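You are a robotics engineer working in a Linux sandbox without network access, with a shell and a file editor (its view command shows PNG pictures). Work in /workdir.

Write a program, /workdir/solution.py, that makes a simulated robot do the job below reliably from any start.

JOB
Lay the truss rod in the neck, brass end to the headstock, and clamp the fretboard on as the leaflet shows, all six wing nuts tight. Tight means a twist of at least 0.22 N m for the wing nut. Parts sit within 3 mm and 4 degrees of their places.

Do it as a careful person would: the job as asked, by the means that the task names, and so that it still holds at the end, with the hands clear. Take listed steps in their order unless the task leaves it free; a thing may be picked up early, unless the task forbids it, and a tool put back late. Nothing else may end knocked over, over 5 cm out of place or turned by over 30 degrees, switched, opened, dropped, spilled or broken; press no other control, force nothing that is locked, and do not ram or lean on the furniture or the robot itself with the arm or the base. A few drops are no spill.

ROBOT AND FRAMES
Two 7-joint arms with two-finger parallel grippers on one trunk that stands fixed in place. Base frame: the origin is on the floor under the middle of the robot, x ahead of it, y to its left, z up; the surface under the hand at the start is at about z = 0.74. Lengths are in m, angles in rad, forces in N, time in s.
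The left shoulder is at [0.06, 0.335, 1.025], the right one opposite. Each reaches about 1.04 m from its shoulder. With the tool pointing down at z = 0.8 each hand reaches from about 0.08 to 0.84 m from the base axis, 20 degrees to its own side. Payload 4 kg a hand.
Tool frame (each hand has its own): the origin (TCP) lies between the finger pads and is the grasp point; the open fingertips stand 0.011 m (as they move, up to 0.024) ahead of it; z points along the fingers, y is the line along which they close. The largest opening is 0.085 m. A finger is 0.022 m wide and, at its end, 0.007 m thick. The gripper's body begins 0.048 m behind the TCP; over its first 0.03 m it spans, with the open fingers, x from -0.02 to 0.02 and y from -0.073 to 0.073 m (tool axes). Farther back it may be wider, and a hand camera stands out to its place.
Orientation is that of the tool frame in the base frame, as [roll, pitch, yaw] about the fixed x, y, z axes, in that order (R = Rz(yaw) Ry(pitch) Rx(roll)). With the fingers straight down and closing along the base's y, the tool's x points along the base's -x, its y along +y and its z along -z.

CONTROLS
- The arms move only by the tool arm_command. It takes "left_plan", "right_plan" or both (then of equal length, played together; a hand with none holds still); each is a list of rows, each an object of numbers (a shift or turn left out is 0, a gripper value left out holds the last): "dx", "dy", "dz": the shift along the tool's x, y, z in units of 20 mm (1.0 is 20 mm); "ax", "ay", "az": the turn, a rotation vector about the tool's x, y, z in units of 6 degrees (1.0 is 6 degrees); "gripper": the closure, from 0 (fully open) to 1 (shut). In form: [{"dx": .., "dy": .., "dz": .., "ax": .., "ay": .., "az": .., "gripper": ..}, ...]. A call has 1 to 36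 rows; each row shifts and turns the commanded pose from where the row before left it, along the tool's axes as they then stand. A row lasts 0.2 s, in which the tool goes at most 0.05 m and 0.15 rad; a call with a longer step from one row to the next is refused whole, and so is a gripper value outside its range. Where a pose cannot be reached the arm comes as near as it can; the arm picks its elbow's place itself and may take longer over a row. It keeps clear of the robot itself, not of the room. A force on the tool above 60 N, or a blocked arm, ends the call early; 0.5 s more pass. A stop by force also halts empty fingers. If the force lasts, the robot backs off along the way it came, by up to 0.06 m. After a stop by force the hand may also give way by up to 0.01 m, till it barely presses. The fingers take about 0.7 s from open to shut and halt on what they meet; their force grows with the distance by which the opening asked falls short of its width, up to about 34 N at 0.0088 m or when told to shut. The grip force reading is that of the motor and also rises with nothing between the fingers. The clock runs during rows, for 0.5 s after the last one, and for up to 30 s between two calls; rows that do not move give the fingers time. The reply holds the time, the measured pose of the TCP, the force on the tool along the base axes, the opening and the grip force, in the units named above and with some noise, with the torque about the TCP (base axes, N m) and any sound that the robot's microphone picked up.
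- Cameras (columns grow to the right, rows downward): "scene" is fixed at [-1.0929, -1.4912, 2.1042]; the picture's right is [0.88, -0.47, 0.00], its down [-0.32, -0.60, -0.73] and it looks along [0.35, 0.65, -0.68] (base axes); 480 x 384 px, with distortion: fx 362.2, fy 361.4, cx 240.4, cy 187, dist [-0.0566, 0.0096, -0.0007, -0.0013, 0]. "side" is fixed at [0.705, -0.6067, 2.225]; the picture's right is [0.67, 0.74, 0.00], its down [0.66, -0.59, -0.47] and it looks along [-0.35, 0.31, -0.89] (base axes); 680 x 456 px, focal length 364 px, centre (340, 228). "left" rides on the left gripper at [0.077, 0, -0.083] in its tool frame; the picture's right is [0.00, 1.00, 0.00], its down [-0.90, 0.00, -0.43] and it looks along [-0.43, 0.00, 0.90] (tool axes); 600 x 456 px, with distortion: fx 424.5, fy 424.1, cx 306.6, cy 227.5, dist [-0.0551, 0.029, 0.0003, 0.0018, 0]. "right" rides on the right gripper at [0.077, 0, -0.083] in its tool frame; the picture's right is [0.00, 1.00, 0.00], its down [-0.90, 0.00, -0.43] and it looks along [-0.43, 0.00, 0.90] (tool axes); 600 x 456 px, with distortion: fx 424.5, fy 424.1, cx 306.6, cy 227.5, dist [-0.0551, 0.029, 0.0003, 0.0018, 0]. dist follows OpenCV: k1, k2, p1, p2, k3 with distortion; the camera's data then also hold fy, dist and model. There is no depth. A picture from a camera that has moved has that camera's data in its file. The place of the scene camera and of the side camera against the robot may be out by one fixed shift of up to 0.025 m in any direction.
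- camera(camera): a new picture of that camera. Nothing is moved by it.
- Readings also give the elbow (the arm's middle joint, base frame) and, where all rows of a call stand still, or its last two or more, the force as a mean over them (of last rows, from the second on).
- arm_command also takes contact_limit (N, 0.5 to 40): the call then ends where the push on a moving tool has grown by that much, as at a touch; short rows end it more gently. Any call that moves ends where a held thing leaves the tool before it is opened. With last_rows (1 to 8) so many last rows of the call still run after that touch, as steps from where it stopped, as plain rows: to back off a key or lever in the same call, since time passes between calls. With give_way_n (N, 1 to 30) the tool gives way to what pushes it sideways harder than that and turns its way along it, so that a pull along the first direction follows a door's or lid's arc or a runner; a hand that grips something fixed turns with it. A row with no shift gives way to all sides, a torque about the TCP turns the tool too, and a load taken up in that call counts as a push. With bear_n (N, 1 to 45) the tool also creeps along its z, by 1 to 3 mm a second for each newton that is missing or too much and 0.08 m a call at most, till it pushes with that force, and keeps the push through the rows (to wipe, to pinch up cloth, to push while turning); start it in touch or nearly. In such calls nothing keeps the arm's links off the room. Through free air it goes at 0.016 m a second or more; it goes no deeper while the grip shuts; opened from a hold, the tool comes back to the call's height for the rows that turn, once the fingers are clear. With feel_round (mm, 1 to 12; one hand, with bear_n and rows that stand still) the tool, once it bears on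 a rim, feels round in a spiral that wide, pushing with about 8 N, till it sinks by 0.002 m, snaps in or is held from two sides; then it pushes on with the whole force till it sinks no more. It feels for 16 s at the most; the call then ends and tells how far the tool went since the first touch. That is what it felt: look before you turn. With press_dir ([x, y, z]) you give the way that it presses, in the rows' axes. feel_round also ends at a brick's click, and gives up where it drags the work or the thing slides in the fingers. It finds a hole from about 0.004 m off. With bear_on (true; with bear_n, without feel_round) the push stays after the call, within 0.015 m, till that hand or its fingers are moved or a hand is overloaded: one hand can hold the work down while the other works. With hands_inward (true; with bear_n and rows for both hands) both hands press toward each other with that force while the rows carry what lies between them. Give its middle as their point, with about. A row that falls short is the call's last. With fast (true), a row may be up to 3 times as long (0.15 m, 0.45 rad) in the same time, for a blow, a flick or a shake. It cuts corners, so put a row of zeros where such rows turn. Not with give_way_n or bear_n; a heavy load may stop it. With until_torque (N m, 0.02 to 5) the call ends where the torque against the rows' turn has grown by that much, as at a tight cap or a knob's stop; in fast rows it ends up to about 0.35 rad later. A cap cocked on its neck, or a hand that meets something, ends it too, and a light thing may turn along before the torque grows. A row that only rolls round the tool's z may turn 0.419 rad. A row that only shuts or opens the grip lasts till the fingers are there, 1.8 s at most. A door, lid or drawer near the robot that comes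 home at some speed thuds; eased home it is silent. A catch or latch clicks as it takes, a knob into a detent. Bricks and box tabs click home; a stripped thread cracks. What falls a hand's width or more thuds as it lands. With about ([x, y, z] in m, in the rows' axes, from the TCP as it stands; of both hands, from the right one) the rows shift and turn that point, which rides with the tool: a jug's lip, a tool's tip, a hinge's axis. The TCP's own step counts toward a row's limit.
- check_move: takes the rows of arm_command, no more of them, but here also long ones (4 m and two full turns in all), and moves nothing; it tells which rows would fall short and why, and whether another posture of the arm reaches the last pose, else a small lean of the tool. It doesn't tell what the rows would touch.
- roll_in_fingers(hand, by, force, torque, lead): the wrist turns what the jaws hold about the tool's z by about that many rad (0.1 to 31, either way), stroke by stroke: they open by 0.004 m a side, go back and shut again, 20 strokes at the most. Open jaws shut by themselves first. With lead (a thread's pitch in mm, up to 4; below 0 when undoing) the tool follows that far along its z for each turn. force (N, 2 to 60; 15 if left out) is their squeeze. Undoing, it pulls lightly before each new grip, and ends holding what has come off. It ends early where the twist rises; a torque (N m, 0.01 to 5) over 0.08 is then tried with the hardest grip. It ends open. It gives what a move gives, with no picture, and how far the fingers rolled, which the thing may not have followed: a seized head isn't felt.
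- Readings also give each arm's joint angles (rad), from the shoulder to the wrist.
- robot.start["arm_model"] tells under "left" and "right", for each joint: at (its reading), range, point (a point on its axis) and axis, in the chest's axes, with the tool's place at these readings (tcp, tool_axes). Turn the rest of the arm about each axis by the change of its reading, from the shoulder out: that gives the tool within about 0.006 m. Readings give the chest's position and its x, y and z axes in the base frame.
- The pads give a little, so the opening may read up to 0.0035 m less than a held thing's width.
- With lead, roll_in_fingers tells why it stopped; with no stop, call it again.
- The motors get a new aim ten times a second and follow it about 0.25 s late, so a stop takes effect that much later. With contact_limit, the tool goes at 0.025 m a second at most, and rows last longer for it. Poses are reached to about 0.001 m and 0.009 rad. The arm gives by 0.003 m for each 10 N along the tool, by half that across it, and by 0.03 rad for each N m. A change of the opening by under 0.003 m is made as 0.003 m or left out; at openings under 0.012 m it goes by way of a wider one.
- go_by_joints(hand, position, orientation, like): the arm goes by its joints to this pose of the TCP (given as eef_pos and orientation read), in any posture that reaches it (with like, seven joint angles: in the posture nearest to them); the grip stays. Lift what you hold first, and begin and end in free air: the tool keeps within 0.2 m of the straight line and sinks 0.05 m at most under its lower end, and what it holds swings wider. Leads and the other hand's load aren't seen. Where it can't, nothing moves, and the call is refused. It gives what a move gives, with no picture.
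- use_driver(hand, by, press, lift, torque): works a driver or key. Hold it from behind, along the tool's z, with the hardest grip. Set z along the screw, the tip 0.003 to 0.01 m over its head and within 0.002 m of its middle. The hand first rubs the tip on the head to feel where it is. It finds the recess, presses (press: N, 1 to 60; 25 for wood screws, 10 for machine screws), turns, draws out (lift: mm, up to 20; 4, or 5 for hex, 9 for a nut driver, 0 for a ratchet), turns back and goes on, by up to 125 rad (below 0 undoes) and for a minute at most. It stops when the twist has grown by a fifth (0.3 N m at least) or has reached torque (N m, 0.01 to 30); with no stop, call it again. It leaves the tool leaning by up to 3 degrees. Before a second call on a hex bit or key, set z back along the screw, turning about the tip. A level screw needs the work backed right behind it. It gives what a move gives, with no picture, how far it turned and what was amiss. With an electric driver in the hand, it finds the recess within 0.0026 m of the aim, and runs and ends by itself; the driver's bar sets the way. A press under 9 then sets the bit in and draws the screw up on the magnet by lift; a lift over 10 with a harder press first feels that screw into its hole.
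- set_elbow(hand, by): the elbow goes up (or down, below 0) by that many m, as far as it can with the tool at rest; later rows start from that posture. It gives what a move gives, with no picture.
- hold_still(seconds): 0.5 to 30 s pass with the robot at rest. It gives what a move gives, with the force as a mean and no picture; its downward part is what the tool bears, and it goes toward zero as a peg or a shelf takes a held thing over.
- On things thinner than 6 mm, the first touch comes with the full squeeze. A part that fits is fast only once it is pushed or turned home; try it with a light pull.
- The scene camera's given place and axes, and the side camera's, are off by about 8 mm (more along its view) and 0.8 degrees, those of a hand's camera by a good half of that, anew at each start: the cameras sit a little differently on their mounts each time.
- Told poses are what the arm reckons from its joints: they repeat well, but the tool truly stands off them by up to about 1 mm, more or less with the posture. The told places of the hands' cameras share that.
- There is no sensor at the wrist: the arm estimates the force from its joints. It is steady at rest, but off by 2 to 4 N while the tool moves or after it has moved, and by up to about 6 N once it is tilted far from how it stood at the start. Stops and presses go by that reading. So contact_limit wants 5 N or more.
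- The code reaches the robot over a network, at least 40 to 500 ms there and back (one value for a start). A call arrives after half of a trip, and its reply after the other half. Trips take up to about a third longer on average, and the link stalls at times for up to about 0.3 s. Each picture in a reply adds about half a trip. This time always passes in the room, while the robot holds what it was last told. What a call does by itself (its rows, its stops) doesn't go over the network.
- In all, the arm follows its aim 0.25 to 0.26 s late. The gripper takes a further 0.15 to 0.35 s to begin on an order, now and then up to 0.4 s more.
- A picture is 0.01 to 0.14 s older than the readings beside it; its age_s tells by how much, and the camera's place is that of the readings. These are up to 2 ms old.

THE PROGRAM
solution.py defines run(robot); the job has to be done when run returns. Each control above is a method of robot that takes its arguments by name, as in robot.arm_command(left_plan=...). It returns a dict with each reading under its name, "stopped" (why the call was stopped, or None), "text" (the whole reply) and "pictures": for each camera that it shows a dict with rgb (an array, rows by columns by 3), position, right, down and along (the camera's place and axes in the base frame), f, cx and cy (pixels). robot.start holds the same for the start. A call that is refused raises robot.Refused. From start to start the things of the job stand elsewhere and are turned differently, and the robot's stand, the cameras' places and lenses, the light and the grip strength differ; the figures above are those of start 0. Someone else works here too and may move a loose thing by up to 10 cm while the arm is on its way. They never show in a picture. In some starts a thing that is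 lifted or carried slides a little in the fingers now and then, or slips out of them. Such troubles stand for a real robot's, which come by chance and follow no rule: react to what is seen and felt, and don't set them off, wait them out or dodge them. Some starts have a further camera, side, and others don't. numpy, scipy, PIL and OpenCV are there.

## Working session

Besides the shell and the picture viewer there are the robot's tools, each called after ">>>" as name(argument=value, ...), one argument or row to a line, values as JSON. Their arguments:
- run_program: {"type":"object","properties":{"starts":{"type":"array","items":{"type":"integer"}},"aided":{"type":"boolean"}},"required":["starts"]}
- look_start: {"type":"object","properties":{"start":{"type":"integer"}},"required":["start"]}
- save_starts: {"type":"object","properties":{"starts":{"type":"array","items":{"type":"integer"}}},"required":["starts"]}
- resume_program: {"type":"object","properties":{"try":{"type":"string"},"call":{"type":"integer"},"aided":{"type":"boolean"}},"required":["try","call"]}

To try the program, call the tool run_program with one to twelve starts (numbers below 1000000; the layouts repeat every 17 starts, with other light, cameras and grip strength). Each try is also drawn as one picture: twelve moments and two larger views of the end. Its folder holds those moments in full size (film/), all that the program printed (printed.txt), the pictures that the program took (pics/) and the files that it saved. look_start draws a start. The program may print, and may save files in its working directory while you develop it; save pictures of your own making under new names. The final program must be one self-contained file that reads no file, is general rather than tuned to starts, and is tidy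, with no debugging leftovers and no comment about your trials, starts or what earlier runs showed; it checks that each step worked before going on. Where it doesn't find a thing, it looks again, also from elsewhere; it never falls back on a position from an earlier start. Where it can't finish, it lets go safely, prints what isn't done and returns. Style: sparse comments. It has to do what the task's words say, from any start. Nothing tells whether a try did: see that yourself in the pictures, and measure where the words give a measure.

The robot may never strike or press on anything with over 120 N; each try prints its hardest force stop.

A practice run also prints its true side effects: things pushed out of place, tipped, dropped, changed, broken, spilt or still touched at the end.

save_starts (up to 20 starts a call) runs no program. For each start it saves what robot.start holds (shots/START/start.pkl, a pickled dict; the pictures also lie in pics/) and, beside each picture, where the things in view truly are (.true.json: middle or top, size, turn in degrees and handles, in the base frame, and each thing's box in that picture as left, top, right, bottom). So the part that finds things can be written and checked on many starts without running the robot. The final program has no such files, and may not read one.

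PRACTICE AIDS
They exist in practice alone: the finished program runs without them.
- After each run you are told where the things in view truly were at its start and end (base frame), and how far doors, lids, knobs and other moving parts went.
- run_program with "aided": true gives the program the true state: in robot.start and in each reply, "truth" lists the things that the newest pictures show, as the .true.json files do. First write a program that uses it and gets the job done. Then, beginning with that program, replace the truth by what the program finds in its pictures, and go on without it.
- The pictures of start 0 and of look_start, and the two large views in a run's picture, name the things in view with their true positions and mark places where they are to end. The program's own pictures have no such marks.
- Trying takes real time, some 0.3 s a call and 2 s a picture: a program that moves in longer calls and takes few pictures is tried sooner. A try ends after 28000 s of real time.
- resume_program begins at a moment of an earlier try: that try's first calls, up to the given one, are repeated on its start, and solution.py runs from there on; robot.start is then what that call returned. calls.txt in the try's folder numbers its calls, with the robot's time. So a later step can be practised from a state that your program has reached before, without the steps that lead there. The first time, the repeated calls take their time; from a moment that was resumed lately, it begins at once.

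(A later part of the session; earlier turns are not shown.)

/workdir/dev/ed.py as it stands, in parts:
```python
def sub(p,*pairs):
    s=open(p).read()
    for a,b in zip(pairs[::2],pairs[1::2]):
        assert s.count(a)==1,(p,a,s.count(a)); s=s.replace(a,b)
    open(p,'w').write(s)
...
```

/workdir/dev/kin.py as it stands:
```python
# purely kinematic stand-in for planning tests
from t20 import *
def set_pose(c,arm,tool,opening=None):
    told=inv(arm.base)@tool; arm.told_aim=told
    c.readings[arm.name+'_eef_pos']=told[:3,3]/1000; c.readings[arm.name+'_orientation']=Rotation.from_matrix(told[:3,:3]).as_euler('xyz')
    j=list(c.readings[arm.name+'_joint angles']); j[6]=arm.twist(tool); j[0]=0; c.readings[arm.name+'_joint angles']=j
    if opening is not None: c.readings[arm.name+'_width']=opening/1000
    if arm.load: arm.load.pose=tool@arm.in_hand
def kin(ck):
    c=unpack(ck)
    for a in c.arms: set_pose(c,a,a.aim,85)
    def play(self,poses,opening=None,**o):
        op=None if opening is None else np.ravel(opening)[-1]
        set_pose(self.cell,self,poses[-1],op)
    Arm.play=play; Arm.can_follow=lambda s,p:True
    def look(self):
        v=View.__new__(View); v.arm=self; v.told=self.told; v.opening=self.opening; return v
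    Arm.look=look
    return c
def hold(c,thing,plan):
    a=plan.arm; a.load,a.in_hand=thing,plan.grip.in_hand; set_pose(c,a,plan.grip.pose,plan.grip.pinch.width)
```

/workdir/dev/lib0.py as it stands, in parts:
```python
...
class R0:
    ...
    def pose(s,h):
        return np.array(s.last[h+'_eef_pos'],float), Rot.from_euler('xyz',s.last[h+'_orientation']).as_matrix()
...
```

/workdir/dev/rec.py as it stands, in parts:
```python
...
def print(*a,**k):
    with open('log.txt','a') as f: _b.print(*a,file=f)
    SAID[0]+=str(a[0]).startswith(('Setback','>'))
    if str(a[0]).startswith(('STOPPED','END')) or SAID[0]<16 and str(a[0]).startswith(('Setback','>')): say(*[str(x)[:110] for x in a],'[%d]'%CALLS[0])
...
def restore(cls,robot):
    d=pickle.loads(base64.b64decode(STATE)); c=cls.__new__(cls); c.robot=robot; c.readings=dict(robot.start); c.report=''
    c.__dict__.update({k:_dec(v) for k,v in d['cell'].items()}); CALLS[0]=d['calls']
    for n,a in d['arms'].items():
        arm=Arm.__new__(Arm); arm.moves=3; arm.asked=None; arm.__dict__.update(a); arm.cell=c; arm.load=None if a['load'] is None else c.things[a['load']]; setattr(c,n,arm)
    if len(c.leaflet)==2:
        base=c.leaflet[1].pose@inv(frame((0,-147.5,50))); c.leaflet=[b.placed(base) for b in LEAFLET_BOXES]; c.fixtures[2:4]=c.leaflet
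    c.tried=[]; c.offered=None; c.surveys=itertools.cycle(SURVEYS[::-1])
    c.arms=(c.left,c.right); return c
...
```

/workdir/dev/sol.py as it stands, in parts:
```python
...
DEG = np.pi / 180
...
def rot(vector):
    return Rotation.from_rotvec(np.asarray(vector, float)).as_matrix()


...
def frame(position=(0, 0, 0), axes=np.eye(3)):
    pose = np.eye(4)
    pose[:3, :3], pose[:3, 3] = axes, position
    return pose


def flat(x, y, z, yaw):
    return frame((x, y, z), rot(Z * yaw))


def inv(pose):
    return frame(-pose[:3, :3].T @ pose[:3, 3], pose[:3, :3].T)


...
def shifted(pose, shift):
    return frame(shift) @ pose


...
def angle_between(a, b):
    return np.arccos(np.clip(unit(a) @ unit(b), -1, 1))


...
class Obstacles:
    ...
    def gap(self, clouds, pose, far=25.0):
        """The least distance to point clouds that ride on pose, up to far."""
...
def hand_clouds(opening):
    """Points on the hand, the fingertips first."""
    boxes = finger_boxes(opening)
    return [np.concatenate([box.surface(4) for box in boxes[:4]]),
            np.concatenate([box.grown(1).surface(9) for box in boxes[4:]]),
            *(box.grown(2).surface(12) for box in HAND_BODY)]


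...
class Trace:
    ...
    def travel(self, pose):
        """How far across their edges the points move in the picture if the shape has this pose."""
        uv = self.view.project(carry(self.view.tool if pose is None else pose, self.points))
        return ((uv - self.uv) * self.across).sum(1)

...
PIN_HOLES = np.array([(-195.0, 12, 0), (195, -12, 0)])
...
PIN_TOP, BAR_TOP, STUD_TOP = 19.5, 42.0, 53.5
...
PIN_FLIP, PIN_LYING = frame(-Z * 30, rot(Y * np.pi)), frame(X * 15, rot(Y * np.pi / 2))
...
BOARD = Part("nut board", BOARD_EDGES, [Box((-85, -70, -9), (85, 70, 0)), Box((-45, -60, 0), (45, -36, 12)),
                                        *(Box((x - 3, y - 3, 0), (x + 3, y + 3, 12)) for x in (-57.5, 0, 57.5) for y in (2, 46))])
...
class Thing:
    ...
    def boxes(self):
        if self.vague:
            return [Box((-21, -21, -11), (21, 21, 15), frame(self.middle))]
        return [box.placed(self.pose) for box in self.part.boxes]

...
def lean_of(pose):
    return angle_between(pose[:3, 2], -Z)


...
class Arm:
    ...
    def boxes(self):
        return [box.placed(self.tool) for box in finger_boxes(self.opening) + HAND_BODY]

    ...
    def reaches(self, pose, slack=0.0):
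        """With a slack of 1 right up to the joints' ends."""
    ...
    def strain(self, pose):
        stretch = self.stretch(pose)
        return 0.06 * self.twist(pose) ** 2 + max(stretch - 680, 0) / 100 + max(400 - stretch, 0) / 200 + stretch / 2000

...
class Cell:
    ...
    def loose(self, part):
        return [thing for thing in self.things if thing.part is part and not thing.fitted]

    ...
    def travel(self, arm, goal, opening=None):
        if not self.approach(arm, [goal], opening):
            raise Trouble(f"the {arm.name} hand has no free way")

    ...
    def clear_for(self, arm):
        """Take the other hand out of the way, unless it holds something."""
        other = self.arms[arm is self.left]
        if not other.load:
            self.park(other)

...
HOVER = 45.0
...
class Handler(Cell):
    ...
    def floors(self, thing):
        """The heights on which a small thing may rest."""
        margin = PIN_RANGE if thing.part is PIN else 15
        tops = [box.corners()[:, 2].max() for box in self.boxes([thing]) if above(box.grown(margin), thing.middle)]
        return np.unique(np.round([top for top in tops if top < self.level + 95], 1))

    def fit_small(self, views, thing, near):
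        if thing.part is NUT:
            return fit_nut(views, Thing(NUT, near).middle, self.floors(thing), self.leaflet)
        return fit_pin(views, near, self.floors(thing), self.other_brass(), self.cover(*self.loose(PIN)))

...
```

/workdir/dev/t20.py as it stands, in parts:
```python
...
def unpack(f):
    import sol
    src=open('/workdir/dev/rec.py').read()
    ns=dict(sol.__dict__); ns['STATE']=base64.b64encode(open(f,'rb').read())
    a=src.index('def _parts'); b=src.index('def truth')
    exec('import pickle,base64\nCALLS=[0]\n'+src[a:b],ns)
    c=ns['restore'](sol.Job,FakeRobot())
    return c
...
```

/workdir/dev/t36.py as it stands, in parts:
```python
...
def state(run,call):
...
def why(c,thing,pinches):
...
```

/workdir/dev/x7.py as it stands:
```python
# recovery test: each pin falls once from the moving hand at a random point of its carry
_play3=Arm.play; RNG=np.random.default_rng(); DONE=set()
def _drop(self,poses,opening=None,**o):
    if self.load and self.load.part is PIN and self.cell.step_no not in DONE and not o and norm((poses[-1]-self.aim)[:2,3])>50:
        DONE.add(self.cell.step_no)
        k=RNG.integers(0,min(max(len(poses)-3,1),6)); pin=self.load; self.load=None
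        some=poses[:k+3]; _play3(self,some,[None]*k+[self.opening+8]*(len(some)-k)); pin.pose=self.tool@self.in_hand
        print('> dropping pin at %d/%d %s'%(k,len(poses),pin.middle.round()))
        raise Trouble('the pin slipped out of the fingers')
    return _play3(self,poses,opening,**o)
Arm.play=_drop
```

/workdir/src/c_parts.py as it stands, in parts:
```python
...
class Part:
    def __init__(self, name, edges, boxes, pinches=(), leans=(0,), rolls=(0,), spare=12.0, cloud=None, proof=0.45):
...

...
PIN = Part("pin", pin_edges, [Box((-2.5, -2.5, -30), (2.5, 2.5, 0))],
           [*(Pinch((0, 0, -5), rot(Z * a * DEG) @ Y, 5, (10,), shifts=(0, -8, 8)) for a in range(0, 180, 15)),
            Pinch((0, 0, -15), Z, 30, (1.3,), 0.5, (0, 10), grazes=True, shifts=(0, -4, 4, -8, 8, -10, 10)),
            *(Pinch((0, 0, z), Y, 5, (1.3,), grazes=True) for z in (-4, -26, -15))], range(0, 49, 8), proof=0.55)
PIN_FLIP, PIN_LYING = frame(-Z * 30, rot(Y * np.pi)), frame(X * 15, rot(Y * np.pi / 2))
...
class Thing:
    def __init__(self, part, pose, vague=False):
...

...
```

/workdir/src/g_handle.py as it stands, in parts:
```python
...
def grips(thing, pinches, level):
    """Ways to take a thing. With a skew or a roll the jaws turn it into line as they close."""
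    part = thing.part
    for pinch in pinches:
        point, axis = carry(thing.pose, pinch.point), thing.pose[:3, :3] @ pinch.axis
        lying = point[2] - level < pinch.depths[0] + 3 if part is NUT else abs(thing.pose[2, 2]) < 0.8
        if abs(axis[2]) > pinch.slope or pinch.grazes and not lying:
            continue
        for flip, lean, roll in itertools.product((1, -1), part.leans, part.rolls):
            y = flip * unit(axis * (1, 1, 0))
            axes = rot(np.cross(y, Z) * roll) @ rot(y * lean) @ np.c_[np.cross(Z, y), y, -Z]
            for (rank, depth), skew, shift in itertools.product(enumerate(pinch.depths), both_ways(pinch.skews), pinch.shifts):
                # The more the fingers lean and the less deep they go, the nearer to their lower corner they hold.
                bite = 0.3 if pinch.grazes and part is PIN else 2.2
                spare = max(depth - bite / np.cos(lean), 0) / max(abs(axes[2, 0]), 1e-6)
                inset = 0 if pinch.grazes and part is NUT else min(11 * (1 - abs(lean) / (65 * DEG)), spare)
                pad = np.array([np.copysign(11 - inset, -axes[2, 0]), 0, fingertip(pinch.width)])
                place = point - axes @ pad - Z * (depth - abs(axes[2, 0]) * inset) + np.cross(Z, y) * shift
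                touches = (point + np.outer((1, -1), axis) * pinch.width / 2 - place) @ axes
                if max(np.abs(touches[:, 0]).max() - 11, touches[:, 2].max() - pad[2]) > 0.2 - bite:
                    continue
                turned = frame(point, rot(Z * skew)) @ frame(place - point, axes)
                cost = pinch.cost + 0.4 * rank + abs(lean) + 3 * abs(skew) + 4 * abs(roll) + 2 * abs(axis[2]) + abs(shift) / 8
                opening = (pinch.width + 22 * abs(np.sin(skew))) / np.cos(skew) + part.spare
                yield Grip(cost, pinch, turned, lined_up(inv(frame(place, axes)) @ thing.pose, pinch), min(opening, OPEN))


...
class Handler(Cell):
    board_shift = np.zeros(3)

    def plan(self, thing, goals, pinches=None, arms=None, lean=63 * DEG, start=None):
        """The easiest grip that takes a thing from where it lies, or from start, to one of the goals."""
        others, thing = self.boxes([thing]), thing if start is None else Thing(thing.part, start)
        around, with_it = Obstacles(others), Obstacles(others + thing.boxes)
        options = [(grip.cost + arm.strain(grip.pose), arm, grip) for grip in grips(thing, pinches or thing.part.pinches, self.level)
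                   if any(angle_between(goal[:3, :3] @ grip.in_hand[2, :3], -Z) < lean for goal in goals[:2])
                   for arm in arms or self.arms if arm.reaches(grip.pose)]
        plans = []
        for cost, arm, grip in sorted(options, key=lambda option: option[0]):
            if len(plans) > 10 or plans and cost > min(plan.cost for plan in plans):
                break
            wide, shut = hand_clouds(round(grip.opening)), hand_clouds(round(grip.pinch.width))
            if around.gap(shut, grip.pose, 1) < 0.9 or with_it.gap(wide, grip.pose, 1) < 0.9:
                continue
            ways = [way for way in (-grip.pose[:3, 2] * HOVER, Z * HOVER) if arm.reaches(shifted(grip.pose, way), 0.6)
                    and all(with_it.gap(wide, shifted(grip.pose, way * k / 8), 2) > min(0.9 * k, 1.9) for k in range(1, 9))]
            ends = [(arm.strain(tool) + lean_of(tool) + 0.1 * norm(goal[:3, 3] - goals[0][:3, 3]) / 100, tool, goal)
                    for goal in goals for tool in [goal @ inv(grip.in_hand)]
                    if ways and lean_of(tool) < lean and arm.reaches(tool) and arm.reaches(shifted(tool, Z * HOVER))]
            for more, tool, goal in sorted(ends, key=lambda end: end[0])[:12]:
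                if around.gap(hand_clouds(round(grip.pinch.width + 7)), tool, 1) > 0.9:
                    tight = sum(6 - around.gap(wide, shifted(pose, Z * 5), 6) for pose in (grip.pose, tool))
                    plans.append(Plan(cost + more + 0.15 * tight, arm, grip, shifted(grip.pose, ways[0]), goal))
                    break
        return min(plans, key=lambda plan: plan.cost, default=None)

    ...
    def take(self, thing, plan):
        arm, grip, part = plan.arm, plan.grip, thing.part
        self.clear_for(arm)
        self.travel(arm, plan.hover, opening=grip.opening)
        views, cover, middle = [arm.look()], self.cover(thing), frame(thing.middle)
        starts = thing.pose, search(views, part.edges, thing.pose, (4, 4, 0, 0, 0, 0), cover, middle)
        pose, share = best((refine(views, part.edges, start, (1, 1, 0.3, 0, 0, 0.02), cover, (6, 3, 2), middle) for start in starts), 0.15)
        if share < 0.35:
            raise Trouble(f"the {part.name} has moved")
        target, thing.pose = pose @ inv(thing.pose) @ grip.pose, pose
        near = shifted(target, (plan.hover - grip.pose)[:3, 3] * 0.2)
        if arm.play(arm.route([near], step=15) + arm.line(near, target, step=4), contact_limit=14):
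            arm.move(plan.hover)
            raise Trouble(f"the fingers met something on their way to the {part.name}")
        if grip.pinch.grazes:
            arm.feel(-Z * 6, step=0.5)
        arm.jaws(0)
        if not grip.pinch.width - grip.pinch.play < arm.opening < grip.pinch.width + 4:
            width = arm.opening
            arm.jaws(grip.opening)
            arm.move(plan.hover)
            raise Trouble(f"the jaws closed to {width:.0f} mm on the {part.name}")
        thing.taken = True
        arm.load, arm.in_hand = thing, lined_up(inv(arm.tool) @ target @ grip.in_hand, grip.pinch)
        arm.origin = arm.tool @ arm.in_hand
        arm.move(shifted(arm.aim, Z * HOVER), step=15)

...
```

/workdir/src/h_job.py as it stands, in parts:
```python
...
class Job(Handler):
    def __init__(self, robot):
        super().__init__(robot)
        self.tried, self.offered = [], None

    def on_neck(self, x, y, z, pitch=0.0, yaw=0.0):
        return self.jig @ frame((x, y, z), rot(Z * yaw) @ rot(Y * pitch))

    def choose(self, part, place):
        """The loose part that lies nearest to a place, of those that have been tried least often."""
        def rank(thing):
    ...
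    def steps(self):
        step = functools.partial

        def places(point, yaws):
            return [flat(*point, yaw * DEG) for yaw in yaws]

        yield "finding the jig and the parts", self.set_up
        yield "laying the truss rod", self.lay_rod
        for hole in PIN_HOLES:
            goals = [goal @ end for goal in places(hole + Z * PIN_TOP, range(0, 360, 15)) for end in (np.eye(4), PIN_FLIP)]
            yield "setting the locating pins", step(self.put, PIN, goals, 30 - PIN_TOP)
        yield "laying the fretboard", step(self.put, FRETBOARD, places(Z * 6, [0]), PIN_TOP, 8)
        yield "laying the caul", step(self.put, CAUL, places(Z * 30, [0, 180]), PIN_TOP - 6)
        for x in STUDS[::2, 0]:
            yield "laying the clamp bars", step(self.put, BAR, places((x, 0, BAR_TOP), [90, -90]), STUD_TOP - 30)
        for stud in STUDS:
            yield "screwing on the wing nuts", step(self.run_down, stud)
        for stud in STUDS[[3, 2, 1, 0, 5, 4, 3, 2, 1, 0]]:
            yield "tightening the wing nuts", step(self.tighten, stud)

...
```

```bash
cd /workdir; for s in 5 3 6 13; do echo "=== $s"; grep -n "dropping" runs/060_start$s/log.txt | tail -1 | cut -d: -f1 | xargs -I{} sed -n '{},$p' runs/060_start$s/log.txt | sed 's/boar(.*bar([^)]*)//; s/nut([^)]*) //g' | cut -c1-200 | head -16; done; python3 dev/t66.py 060_start5:220 060_start13:140 060_start13:158
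```

```text
=== 5
> dropping pin at 2/21 [ 581. -165.  812.]
Setback: the pin slipped out of the fingers.
   [185] seated pin False share 0.18 off 1.8 [-0.2 -0.   1.7 -0.  -0.  -0. ]
   [199] stock  pin(581,-165,812) nut(339,-133,751)
   [205] locate pin True share 0.93 at [ 586. -175.  750.] moved 62.4
  [205] take pin [ 585.65 -160.17  750.4 ] yaw 89.5 tilt 90.0 right: width 5 open 17 lean 0 twist 1.3 stretch 549 cost 0.6 -> goal tilt 90 lean 0 twist -0.3
     grazed after 0.0 F [ 0.5 -0.3  0.9]
     got width 4.7
   [226] locate pin True share 0.69 at [397.  52. 742.] moved 0.9
> push pin False from [397.  52. 742.] to [397.  52. 742.]
Setback: the pin can't be taken where it lies.
   [254] stock  pin(397,52,742) nut(397,-246,751)
> push pin False from [398.  52. 742.] to [398.  52. 742.]
Setback: the pin can't be taken where it lies.
   [278] stock  pin(398,52,742) nut(339,-133,751)
> push pin False from [398.  52. 742.] to [398.  52. 742.]
=== 3
> dropping pin at 2/20 [ 570. -200.  813.]
Setback: the pin slipped out of the fingers.
   [194] seated pin False share 0.24 off 1.8 [-0.1 -0.1  1.8 -0.  -0.  -0. ]
   [208] stock  pin(570,-200,813) pin(576,-230,770)
   [214] locate pin True share 0.85 at [ 573. -221.  752.] moved 20.1
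  [214] take pin [ 571.51 -206.18  751.5 ] yaw -32.4 tilt 92.0 left: width 5 open 17 lean 48 twist 0.9 stretch 571 cost 2.4 -> goal tilt 0 lean 44 twist -0.8
   [220] stopped: stopped in row 5 (left hand): the force on the tool changed by as much as was asked; the commanded pose now lies on the row's line
Setback: the fingers met something on their way to the pin.
   [249] stock  pin(573,-220,752) pin(685,39,770) pin(604,-295,770) pin(704,439,770) pin(596,-238,770) pin(610,-332,770)
  [255] take pin [ 571.47 -206.03  751.42] yaw -32.2 tilt 92.0 left: width 5 open 17 lean 48 twist 0.9 stretch 571 cost 2.4 -> goal tilt 0 lean 44 twist -0.8
   [261] stopped: stopped in row 5 (left hand): the force on the tool changed by as much as was asked; the commanded pose now lies on the row's line
Setback: the fingers met something on their way to the pin.
   [278] stock  pin(574,-220,752) nut(392,-120,751)
  [284] take pin [ 571.19 -206.04  751.36] yaw -32.1 tilt 92.0 left: width 5 open 17 lean 48 twist 0.9 stretch 570 cost 2.4 -> goal tilt 0 lean 44 twist -0.8
   [290] stopped: stopped in row 6 (left hand): the force on the tool changed by as much as was asked; the commanded pose now lies on the row's line
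Setback: the fingers met something on their way to the pin.
=== 6
> dropping pin at 5/22 [574. -74. 812.]
Setback: the pin slipped out of the fingers.
   [181] seated pin False share 0.16 off 2.8 [-0.5  0.2  2.7 -0.  -0.  -0. ]
   [195] stock  pin(574,-74,812) pin(605,-160,770)
   [201] locate pin False share 0.00 at [574. -74. 812.] moved 0.0
Setback: the pin is not where it was.
   [231] stock  pin(574,-74,812) nut(346,-217,751)
   [237] locate pin False share 0.00 at [574. -74. 812.] moved 0.0
Setback: the pin is not where it was.
   [255] stock  pin(574,-74,812) pin(606,-159,770)
   [261] locate pin True share 0.80 at [ 600. -155.  742.] moved 28.6
  [261] take pin [ 614.63 -152.2   742.3 ] yaw 8.9 tilt 90.0 right: width 30 open 46 lean 0 twist 1.2 stretch 568 cost 3.2 -> goal tilt 90 lean 0 twist 0.2
Setback: the pin has moved.
   [294] stock  pin(574,-74,812) pin(600,-155,742) nut(347,-218,751)
  [303] take pin [ 614.8  -151.42  742.3 ] yaw 10.5 tilt 90.0 right: width 30 open 46 lean 0 twist 1.3 stretch 569 cost 3.2 -> goal tilt 90 lean 0 twist 0.2
Setback: the pin has moved.
=== 13
> dropping pin at 0/7 [ 577. -331.  811.]
Setback: the pin slipped out of the fingers.
   [113] seated pin False share 0.01 off 0.1 [ 0.  -0.1  0.  -0.  -0.  -0. ]
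   [141] stock  pin(600,-449,765) pin(577,-331,811) pin(615,-399,770)
   [147] locate pin True share 0.78 at [ 619. -394.  753.] moved 96.6
> push pin True from [ 619. -394.  753.] to [ 603. -334.  753.]
   [158] locate pin True share 0.93 at [ 610. -391.  751.] moved 57.0
> push pin False from [ 610. -391.  751.] to [ 610. -391.  751.]
Setback: the pin can't be taken where it lies.
   [176] stock  pin(600,-449,765) pin(610,-391,751) nut(527,-596,751)
  [182] take pin [ 597.03 -446.74  780.96] yaw 90.0 tilt 0.0 right: width 5 open 17 lean 0 twist -0.1 stretch 554 cost 0.5 -> goal tilt 0 lean 0 twist 0.1
     got width 5.0
   [191] in hand, 1 views: share 0.70 slid 0.2 [ 0.2 -0.   0.   0.  -0.7 -0. ]
   [194] lowered True: off [-0.3 -0.3  0.3] F [ 0.2 -0.8  4.1]
   [199] seated pin True share 1.00 off 0.2 [-0.1  0.1 -0.   0.   0.   0. ]
## step 2 put call 200 t=353
060_start5:220 [397.  52. 742.] axis [0.9 0.5 0. ] 0.85 ['direct w5 lean 39']
060_start13:140 [ 619. -394.  753.] axis [0. 1. 0.] 0.82 ['aside w30 lean 15']
060_start13:158 [ 610. -391.  751.] axis [-0.  1.  0.] 0.93 ['push None 12s']
    {'5 reach': 390, '5 hit board0': 304, '30 reach': 194, '30 hit board0': 57, '5 hit board0,jig3': 37, '5 hit board0,nut3': 16, '5 hit bench3,board0,jig3': 14, '5 hit bench3,board0,board1,board3,nut3': 10, '5 hit board0,board1': 10, '5 hit bench3,board0,nut3': 2}
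```

```bash
cd /workdir && python3 - <<'E'
import sys; sys.path.insert(0,'dev')
from ed import *
sub('src/g_handle.py',
'''                bite = 0.3 if pinch.grazes and part is PIN else 2.2
''','',
'''        for flip, lean, roll in itertools.product((1, -1), part.leans, part.rolls):
''','''        bite, lift = (1.5, 2.5) if pinch.grazes and part is PIN else (2.2, 0)
        for flip, lean, roll in itertools.product((1, -1), part.leans, part.rolls):
''',
'''                turned = frame(point, rot(Z * skew))''','''                place = place + Z * lift
                turned = frame(point, rot(Z * skew))''',
'''    board_shift = np.zeros(3)

''','''    def __init__(self, robot):
        super().__init__(robot)
        self.board_shift, self.missed = np.zeros(3), []

    def misses(self, pose):
        """How often a grip like this one has failed."""
        return sum(np.abs((pose - other) * (20, 20, 20, 1)).max() < 7 for other in self.missed)

''',
'''        options = [(grip.cost + arm.strain(grip.pose), arm, grip) for grip in grips(thing, pinches or thing.part.pinches, self.level)
''','''        options = [(grip.cost + arm.strain(grip.pose) + 2 * self.misses(grip.pose), arm, grip)
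                   for grip in grips(thing, pinches or thing.part.pinches, self.level)
''',
'''        self.clear_for(arm)
        self.travel(arm, plan.hover, opening=grip.opening)
''','''        self.clear_for(arm)
        self.missed.append(grip.pose)
        self.travel(arm, plan.hover, opening=grip.opening)
''',
'''        thing.taken = True
''','''        self.missed.pop()
        thing.taken = True
''')
sub('src/c_parts.py','Z, 30, (1.3,), 0.5','Z, 30, (2.5,), 0.5','Y, 5, (1.3,), grazes','Y, 5, (2.5,), grazes')
sub('src/h_job.py','tries=8','tries=12')
sub('dev/rec.py',"c.tried=[]; c.offered=None;","c.tried=[]; c.missed=[]; c.board_shift=np.zeros(3); c.offered=None;")
E
grep -n "restore\|tried\|__new__" dev/kin.py dev/off.py | head; python3 dev/build.py; python3 dev/t66.py 060_start5:220 060_start13:140 060_start13:158 060_start3:214 060_start6:261 059_start0:212 058_start2:404 057_start9:446
```

```text
dev/kin.py:17:        v=View.__new__(View); v.arm=self; v.told=self.told; v.opening=self.opening; return v
dev/off.py:14:        w=View.__new__(View); w.__dict__.update(v); w.rgb=cv2.imdecode(v['png'],1); w.arm=getattr(c,v['arm']); vs.append(w)
060_start5:220 [397.  52. 742.] axis [0.9 0.5 0. ] 0.85 ['aside w5 lean 0']
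060_start13:140 [ 619. -394.  753.] axis [0. 1. 0.] 0.82 ['aside w30 lean 15']
060_start13:158 [ 610. -391.  751.] axis [-0.  1.  0.] 0.93 ['push None 12s']
    {'5 reach': 390, '5 hit board0': 304, '30 reach': 176, '30 hit board0': 51, '5 hit board0,jig3': 37, '5 hit board0,nut3': 16, '5 hit bench3,board0,jig3': 14, '5 hit bench3,board0,board1,board3,nut3': 10, '5 hit board0,board1': 10, '5 hit bench3,board0,nut3': 2}
060_start3:214 [ 573. -221.  752.] axis [-0.1  1.  -0. ] 0.85 ['direct w5 lean 48']
060_start6:261 [ 600. -155.  742.] axis [1.  0.2 0. ] 0.81 ['aside w30 lean 0']
059_start0:212 [ 592. -152.  742.] axis [ 1. -0.  0.] 0.91 ['push None 8s']
    {'5 reach': 370, '5 hit bench0,jig0,jig1': 190, '5 hit jig0,jig1': 64, '30 reach': 54, '30 hit jig0,jig1': 49, '30 hit jig0': 47, '5 hit bench0,jig0': 35, '30 hit jig0,jig1,jig3': 31, '5 hit bench0,jig0,jig1,jig2,nut1': 30, '5 hit bench0,bench3,jig0,jig1,jig2,jig3,nut1,rod1': 20}
058_start2:404 [ 558. -292.  752.] axis [-0.3  0.9  0.1] 0.67 ['direct w5 lean 48']
057_start9:446 [ 555. -314.  790.] axis [-0.2  1.   0. ] 0.55 ['direct w5 lean 48']
```

```bash
cd /workdir && cat > dev/t67.py <<'E'
from t36 import *
import re
def pin_state(it):
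    run,call=it.split(':'); call=int(call); log=open('runs/'+run+'/log.txt').read()
    call,p=[(int(a),np.array(b.split(),float)) for a,b in re.findall(r'\[(\d+)\] locate pin True share \S+ at \[([^\]]*)\]',log) if int(a)>=call][0]
    c,vs=state(run,call); c.things=[t for t in c.things if t.part is not PIN or t.fitted]
    t=Thing(PIN,frame(p+Z*15),True); c.things.append(t); t.pose,sh=c.fit_small(vs,t,t.pose); t.vague=False
    return c,t,vs
c,t,vs=pin_state('060_start13:158')
print(t.middle,c.floors(t),c.level); b=c.loose(BOARD)[0]; print(b.pose.round(3))
c,t,vs=pin_state('060_start5:220'); print(t.pose.round(2),c.level)
goals=[shifted(c.jig@flat(*(PIN_HOLES[1]+Z*PIN_TOP),y*DEG)@e,Z*1.5) for y in range(0,360,15) for e in (np.eye(4),PIN_FLIP)]
print(why(c,t,None))
R=Counter()
for g in grips(t,PIN.pinches,c.level):
    l=min(angle_between(goal[:3,:3]@g.in_hand[2,:3],-Z) for goal in goals[:2])/DEG
    if l<63:
        for arm in c.arms:
            R[(round(lean_of(g.pose)/DEG),round(l),arm.name,arm.reaches(g.pose),sum(arm.reaches(goal@inv(g.in_hand)) for goal in goals)>0,round(Obstacles(c.boxes([t])).gap(hand_clouds(17),g.pose,3),1))]+=1
for k in sorted(R): print(k,R[k])
E
python3 dev/t67.py
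```

```text
[ 610.47 -390.73  751.1 ] [739.9 748.6 760.5 763.1] 739.9442057636456
[[   0.     -1.      0.    551.57]
 [   1.      0.     -0.   -420.56]
 [   0.      0.      1.    748.54]
 [   0.      0.      0.      1.  ]]
[[  0.    -0.5    0.87 410.47]
 [  0.     0.87   0.5   59.  ]
 [ -1.     0.     0.   742.1 ]
 [  0.     0.     0.     1.  ]] 739.6028326955487
{'5 hit bench0': 306, '5 reach': 162, '30 ok': 158, '5 hit bench0,jig3': 116, '5 ok': 80, '30 reach': 49, '5 hit bench0,bench3': 36, '5 hit jig3': 26, '5 hit bench0,jig4': 18, '5 hit bench0,bench3,jig3,jig4,rod3': 13}
(32, 58, 'left', np.True_, np.True_, np.float64(-9.2)) 8
(32, 58, 'left', np.True_, np.True_, np.float64(-7.5)) 24
(32, 58, 'left', np.True_, np.True_, np.float64(-5.5)) 1
(32, 58, 'left', np.True_, np.True_, np.float64(-3.9)) 1
(32, 58, 'left', np.True_, np.True_, np.float64(-3.5)) 1
(32, 58, 'left', np.True_, np.True_, np.float64(2.5)) 9
(32, 58, 'right', False, np.True_, np.float64(-7.5)) 8
(32, 58, 'right', False, np.True_, np.float64(2.5)) 3
(32, 58, 'right', np.True_, np.True_, np.float64(-9.2)) 8
(32, 58, 'right', np.True_, np.True_, np.float64(-7.5)) 16
(32, 58, 'right', np.True_, np.True_, np.float64(-5.5)) 1
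(32, 58, 'right', np.True_, np.True_, np.float64(-3.9)) 1
(32, 58, 'right', np.True_, np.True_, np.float64(-3.5)) 1
(32, 58, 'right', np.True_, np.True_, np.float64(2.5)) 6
(40, 50, 'left', np.True_, np.True_, np.float64(-12.7)) 8
(40, 50, 'left', np.True_, np.True_, np.float64(-10.2)) 3
(40, 50, 'left', np.True_, np.True_, np.float64(-7.5)) 24
(40, 50, 'left', np.True_, np.True_, np.float64(-0.1)) 2
(40, 50, 'left', np.True_, np.True_, np.float64(2.5)) 7
(40, 50, 'right', False, np.True_, np.float64(-12.7)) 8
(40, 50, 'right', np.False_, np.True_, np.float64(-10.2)) 2
(40, 50, 'right', False, np.True_, np.float64(-7.5)) 8
(40, 50, 'right', False, np.True_, np.float64(-0.1)) 2
(40, 50, 'right', False, np.True_, np.float64(2.5)) 1
(40, 50, 'right', np.True_, np.True_, np.float64(-10.2)) 1
(40, 50, 'right', np.True_, np.True_, np.float64(-7.5)) 16
(40, 50, 'right', np.True_, np.True_, np.float64(2.5)) 6
(48, 42, 'left', False, np.True_, np.float64(-10.9)) 2
(48, 42, 'left', False, np.True_, np.float64(2.5)) 2
(48, 42, 'left', np.True_, np.True_, np.float64(-20.9)) 20
(48, 42, 'left', np.True_, np.True_, np.float64(-12.2)) 3
(48, 42, 'left', np.True_, np.True_, np.float64(-10.9)) 1
(48, 42, 'left', np.True_, np.True_, np.float64(-7.5)) 20
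(48, 42, 'left', np.True_, np.True_, np.float64(-1.1)) 1
(48, 42, 'left', np.True_, np.True_, np.float64(0.4)) 1
(48, 42, 'left', np.True_, np.True_, np.float64(1.1)) 1
(48, 42, 'left', np.True_, np.True_, np.float64(2.5)) 1
(48, 42, 'right', False, np.True_, np.float64(-20.9)) 10
(48, 42, 'right', False, np.True_, np.float64(-12.2)) 3
(48, 42, 'right', False, np.True_, np.float64(-10.9)) 2
(48, 42, 'right', False, np.True_, np.float64(-7.5)) 10
(48, 42, 'right', False, np.True_, np.float64(-1.1)) 1
(48, 42, 'right', False, np.True_, np.float64(0.4)) 1
(48, 42, 'right', False, np.True_, np.float64(1.1)) 1
(48, 42, 'right', False, np.True_, np.float64(2.5)) 2
(48, 42, 'right', np.True_, np.True_, np.float64(-20.9)) 10
(48, 42, 'right', np.True_, np.True_, np.float64(-10.9)) 1
(48, 42, 'right', np.True_, np.True_, np.float64(-7.5)) 10
(48, 42, 'right', np.True_, np.True_, np.float64(2.5)) 1
```

```bash
cd /workdir && cat > dev/t68.py <<'E'
exec(open('dev/t67.py').read().split("c,t,vs=pin_state")[0])
c,t,vs=pin_state('060_start5:220')
goals=[shifted(c.jig@flat(*(PIN_HOLES[1]+Z*PIN_TOP),y*DEG)@e,Z*1.5) for y in range(0,360,15) for e in (np.eye(4),PIN_FLIP)]
around=Obstacles(c.boxes([t])); wi=Obstacles(c.boxes([t])+t.boxes)
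for g in grips(t,PIN.pinches[12:],c.level):
    l=min(angle_between(goal[:3,:3]@g.in_hand[2,:3],-Z) for goal in goals[:2])/DEG
    for arm in c.arms:
        if l<63 and arm.reaches(g.pose) and around.gap(hand_clouds(17),g.pose,3)>1:
            ts=[goal@inv(g.in_hand) for goal in goals]; ts=[x for x in ts if lean_of(x)<63*DEG and arm.reaches(x) and arm.reaches(shifted(x,Z*HOVER))]
            print(g.pinch.point,round(lean_of(g.pose)/DEG),arm.name,'self %.1f'%wi.gap(hand_clouds(round(g.opening)),g.pose,3),len(ts),[round(float(around.gap(hand_clouds(12),x,5)),1) for x in ts[:8]],[bool(arm.reaches(shifted(g.pose,w),.6)) for w in(-g.pose[:3,2]*HOVER,Z*HOVER)])
print(c.plan(t,goals))
E
python3 dev/t68.py | head -40
```

```text
(0, 0, -4) 40 left self 2.5 14 [-10.9, -10.9, -10.9, -10.9, -10.9, -10.9, -10.9, -10.9] [True, True]
(0, 0, -4) 40 right self 2.5 8 [-10.9, -10.9, -10.9, -10.9, -10.9, -10.9, -10.9, -10.9] [True, True]
(0, 0, -4) 32 left self 2.5 11 [-10.9, -10.9, -10.9, -10.9, -10.9, -10.9, -10.9, -10.9] [True, True]
(0, 0, -4) 32 right self 2.5 8 [-10.9, -10.9, -10.9, -10.9, -10.9, -10.9, -10.9, -10.9] [True, True]
(0, 0, -4) 32 left self 2.5 11 [-10.7, -10.7, -10.7, -10.7, -10.7, -10.7, -4.3, -1.2] [True, True]
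(0, 0, -4) 32 left self 2.5 11 [-11.5, -11.5, -11.5, -11.3, -11.3, -11.3, -11.5, -11.5] [True, True]
(0, 0, -4) 32 right self 2.5 6 [-11.3, -11.3, -11.3, -11.5, -11.5, -11.5] [True, True]
(0, 0, -4) 40 left self 2.5 14 [-10.9, -10.9, -10.9, -10.9, -10.9, -10.9, -10.9, -10.9] [True, True]
(0, 0, -4) 40 right self 2.5 6 [-10.9, -10.9, -10.9, -10.9, -10.9, -10.9] [True, True]
(0, 0, -4) 48 left self 2.5 16 [-11.0, -11.0, -11.0, -11.0, -11.0, -11.0, -11.0, -11.0] [True, True]
(0, 0, -4) 48 right self 2.5 6 [-11.0, -11.0, -11.0, -11.0, -11.0, -11.0] [True, True]
(0, 0, -26) 40 left self 2.5 13 [0.8, 0.8, 0.8, 0.8, 0.8, 0.1, 0.5, -2.3] [True, True]
(0, 0, -26) 40 right self 2.5 8 [-2.7, -2.7, 0.1, 0.5, -2.3, -2.7, -2.9, -2.8] [True, True]
(0, 0, -26) 32 left self 2.5 11 [-0.5, -0.5, -0.5, -0.5, -1.2, -0.6, -2.9, -2.1] [True, True]
(0, 0, -26) 32 right self 2.5 8 [-2.3, -3.2, -1.2, -0.6, -2.9, -2.1, -3.5, -3.7] [True, True]
(0, 0, -26) 32 left self 2.5 11 [-11.5, -11.5, -11.5, -11.5, -11.5, -11.5, -11.3, -11.3] [True, True]
(0, 0, -26) 40 left self 2.5 14 [-10.9, -10.9, -10.9, -10.9, -10.9, -10.9, -10.9, -10.9] [True, True]
(0, 0, -26) 32 left self 2.5 11 [-10.7, -10.7, -10.7, -4.3, -1.2, -4.3, -10.7, -10.7] [True, True]
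(0, 0, -26) 32 right self 2.5 6 [-2.3, -3.2, -1.2, -10.7, -10.7, -10.7] [True, True]
(0, 0, -26) 40 left self 2.5 13 [-10.7, -10.7, -7.4, 0.8, 0.8, 0.1, 0.5, -2.3] [True, True]
(0, 0, -26) 40 right self 2.5 6 [-2.7, -2.7, 0.1, -10.7, -10.7, -5.6] [True, True]
(0, 0, -15) 40 left self 2.5 13 [-10.2, -10.2, -10.2, -10.2, -10.2, -10.2, -10.2, -10.2] [True, True]
(0, 0, -15) 40 right self 2.5 8 [-10.2, -10.2, -10.2, -10.2, -10.2, -10.2, -10.2, -10.2] [True, True]
(0, 0, -15) 32 left self 2.5 11 [-10.5, -10.5, -10.5, -10.5, -10.5, -10.5, -10.5, -10.5] [True, True]
(0, 0, -15) 32 right self 2.5 8 [-10.5, -10.5, -10.5, -10.5, -10.5, -10.5, -10.5, -10.5] [True, True]
(0, 0, -15) 32 left self 2.5 11 [-10.5, -10.5, -10.5, -10.9, -10.9, -10.5, -10.5, -10.5] [True, True]
(0, 0, -15) 48 left self 1.1 16 [-8.5, -8.5, -8.5, -8.5, -8.5, -8.5, -8.5, -8.5] [True, True]
(0, 0, -15) 32 left self 2.5 11 [-10.9, -10.9, -10.5, -10.5, -10.5, -10.5, -10.5, -10.9] [True, True]
(0, 0, -15) 32 right self 2.5 6 [-10.5, -10.5, -10.5, -10.9, -10.5, -10.5] [True, True]
(0, 0, -15) 40 left self 2.5 13 [-10.3, -10.3, -10.3, -10.2, -10.2, -10.2, -10.2, -10.2] [True, True]
(0, 0, -15) 40 right self 2.5 6 [-10.2, -10.2, -10.2, -10.3, -10.3, -10.2] [True, True]
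None
```

```bash
cd /workdir && python3 - <<'E'
import sys; sys.path.insert(0,'dev')
from ed import *
sub('src/h_job.py','PIN, goals, 30 - PIN_TOP)','PIN, goals, 30 - PIN_TOP, 3.5)')
sub('src/c_parts.py','for z in (-4, -26, -15)','for z in (-3.5, -26.5, -15)')
E
sed -i 's/Z\*1.5) for y/Z*3.5) for y/' dev/t66.py; python3 dev/build.py; python3 dev/t66.py 060_start5:220 060_start3:214 058_start8:152 058_start2:380 057_start9:446;  python3 dev/build.py LAST=3 rec.py x7.py go.py
```

```text
060_start5:220 [397.  52. 742.] axis [0.9 0.5 0. ] 0.85 ['direct w5 lean 39']
060_start3:214 [ 573. -221.  752.] axis [-0.1  1.  -0. ] 0.85 ['direct w5 lean 48']
058_start8:152 [583. -78. 751.] axis [0. 1. 0.] 0.96 ['direct w5 lean 31']
058_start2:380 [ 576. -270.  743.] axis [-0.2  0.7 -0.7] 0.90 ['push None 17s']
    {'5 reach': 386, '5 hit bench0,board0': 181, '5 hit bench0,board0,board1': 69, '5 hit bench0,board0,board1,self0': 67, '5 hit bench0,board0,self0': 60, '5 hit board0': 49, '5 hit bench0,board0,jig3,rod3': 22, '5 hit bench0,board0,jig3,pin3,rod3': 17, '5 hit bench0,board0,jig3': 16, '5 hit bench0,bench3,board0,board1,board3,caul3': 9}
057_start9:446 [ 555. -314.  790.] axis [-0.2  1.   0. ] 0.55 ['direct w5 lean 48']
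```

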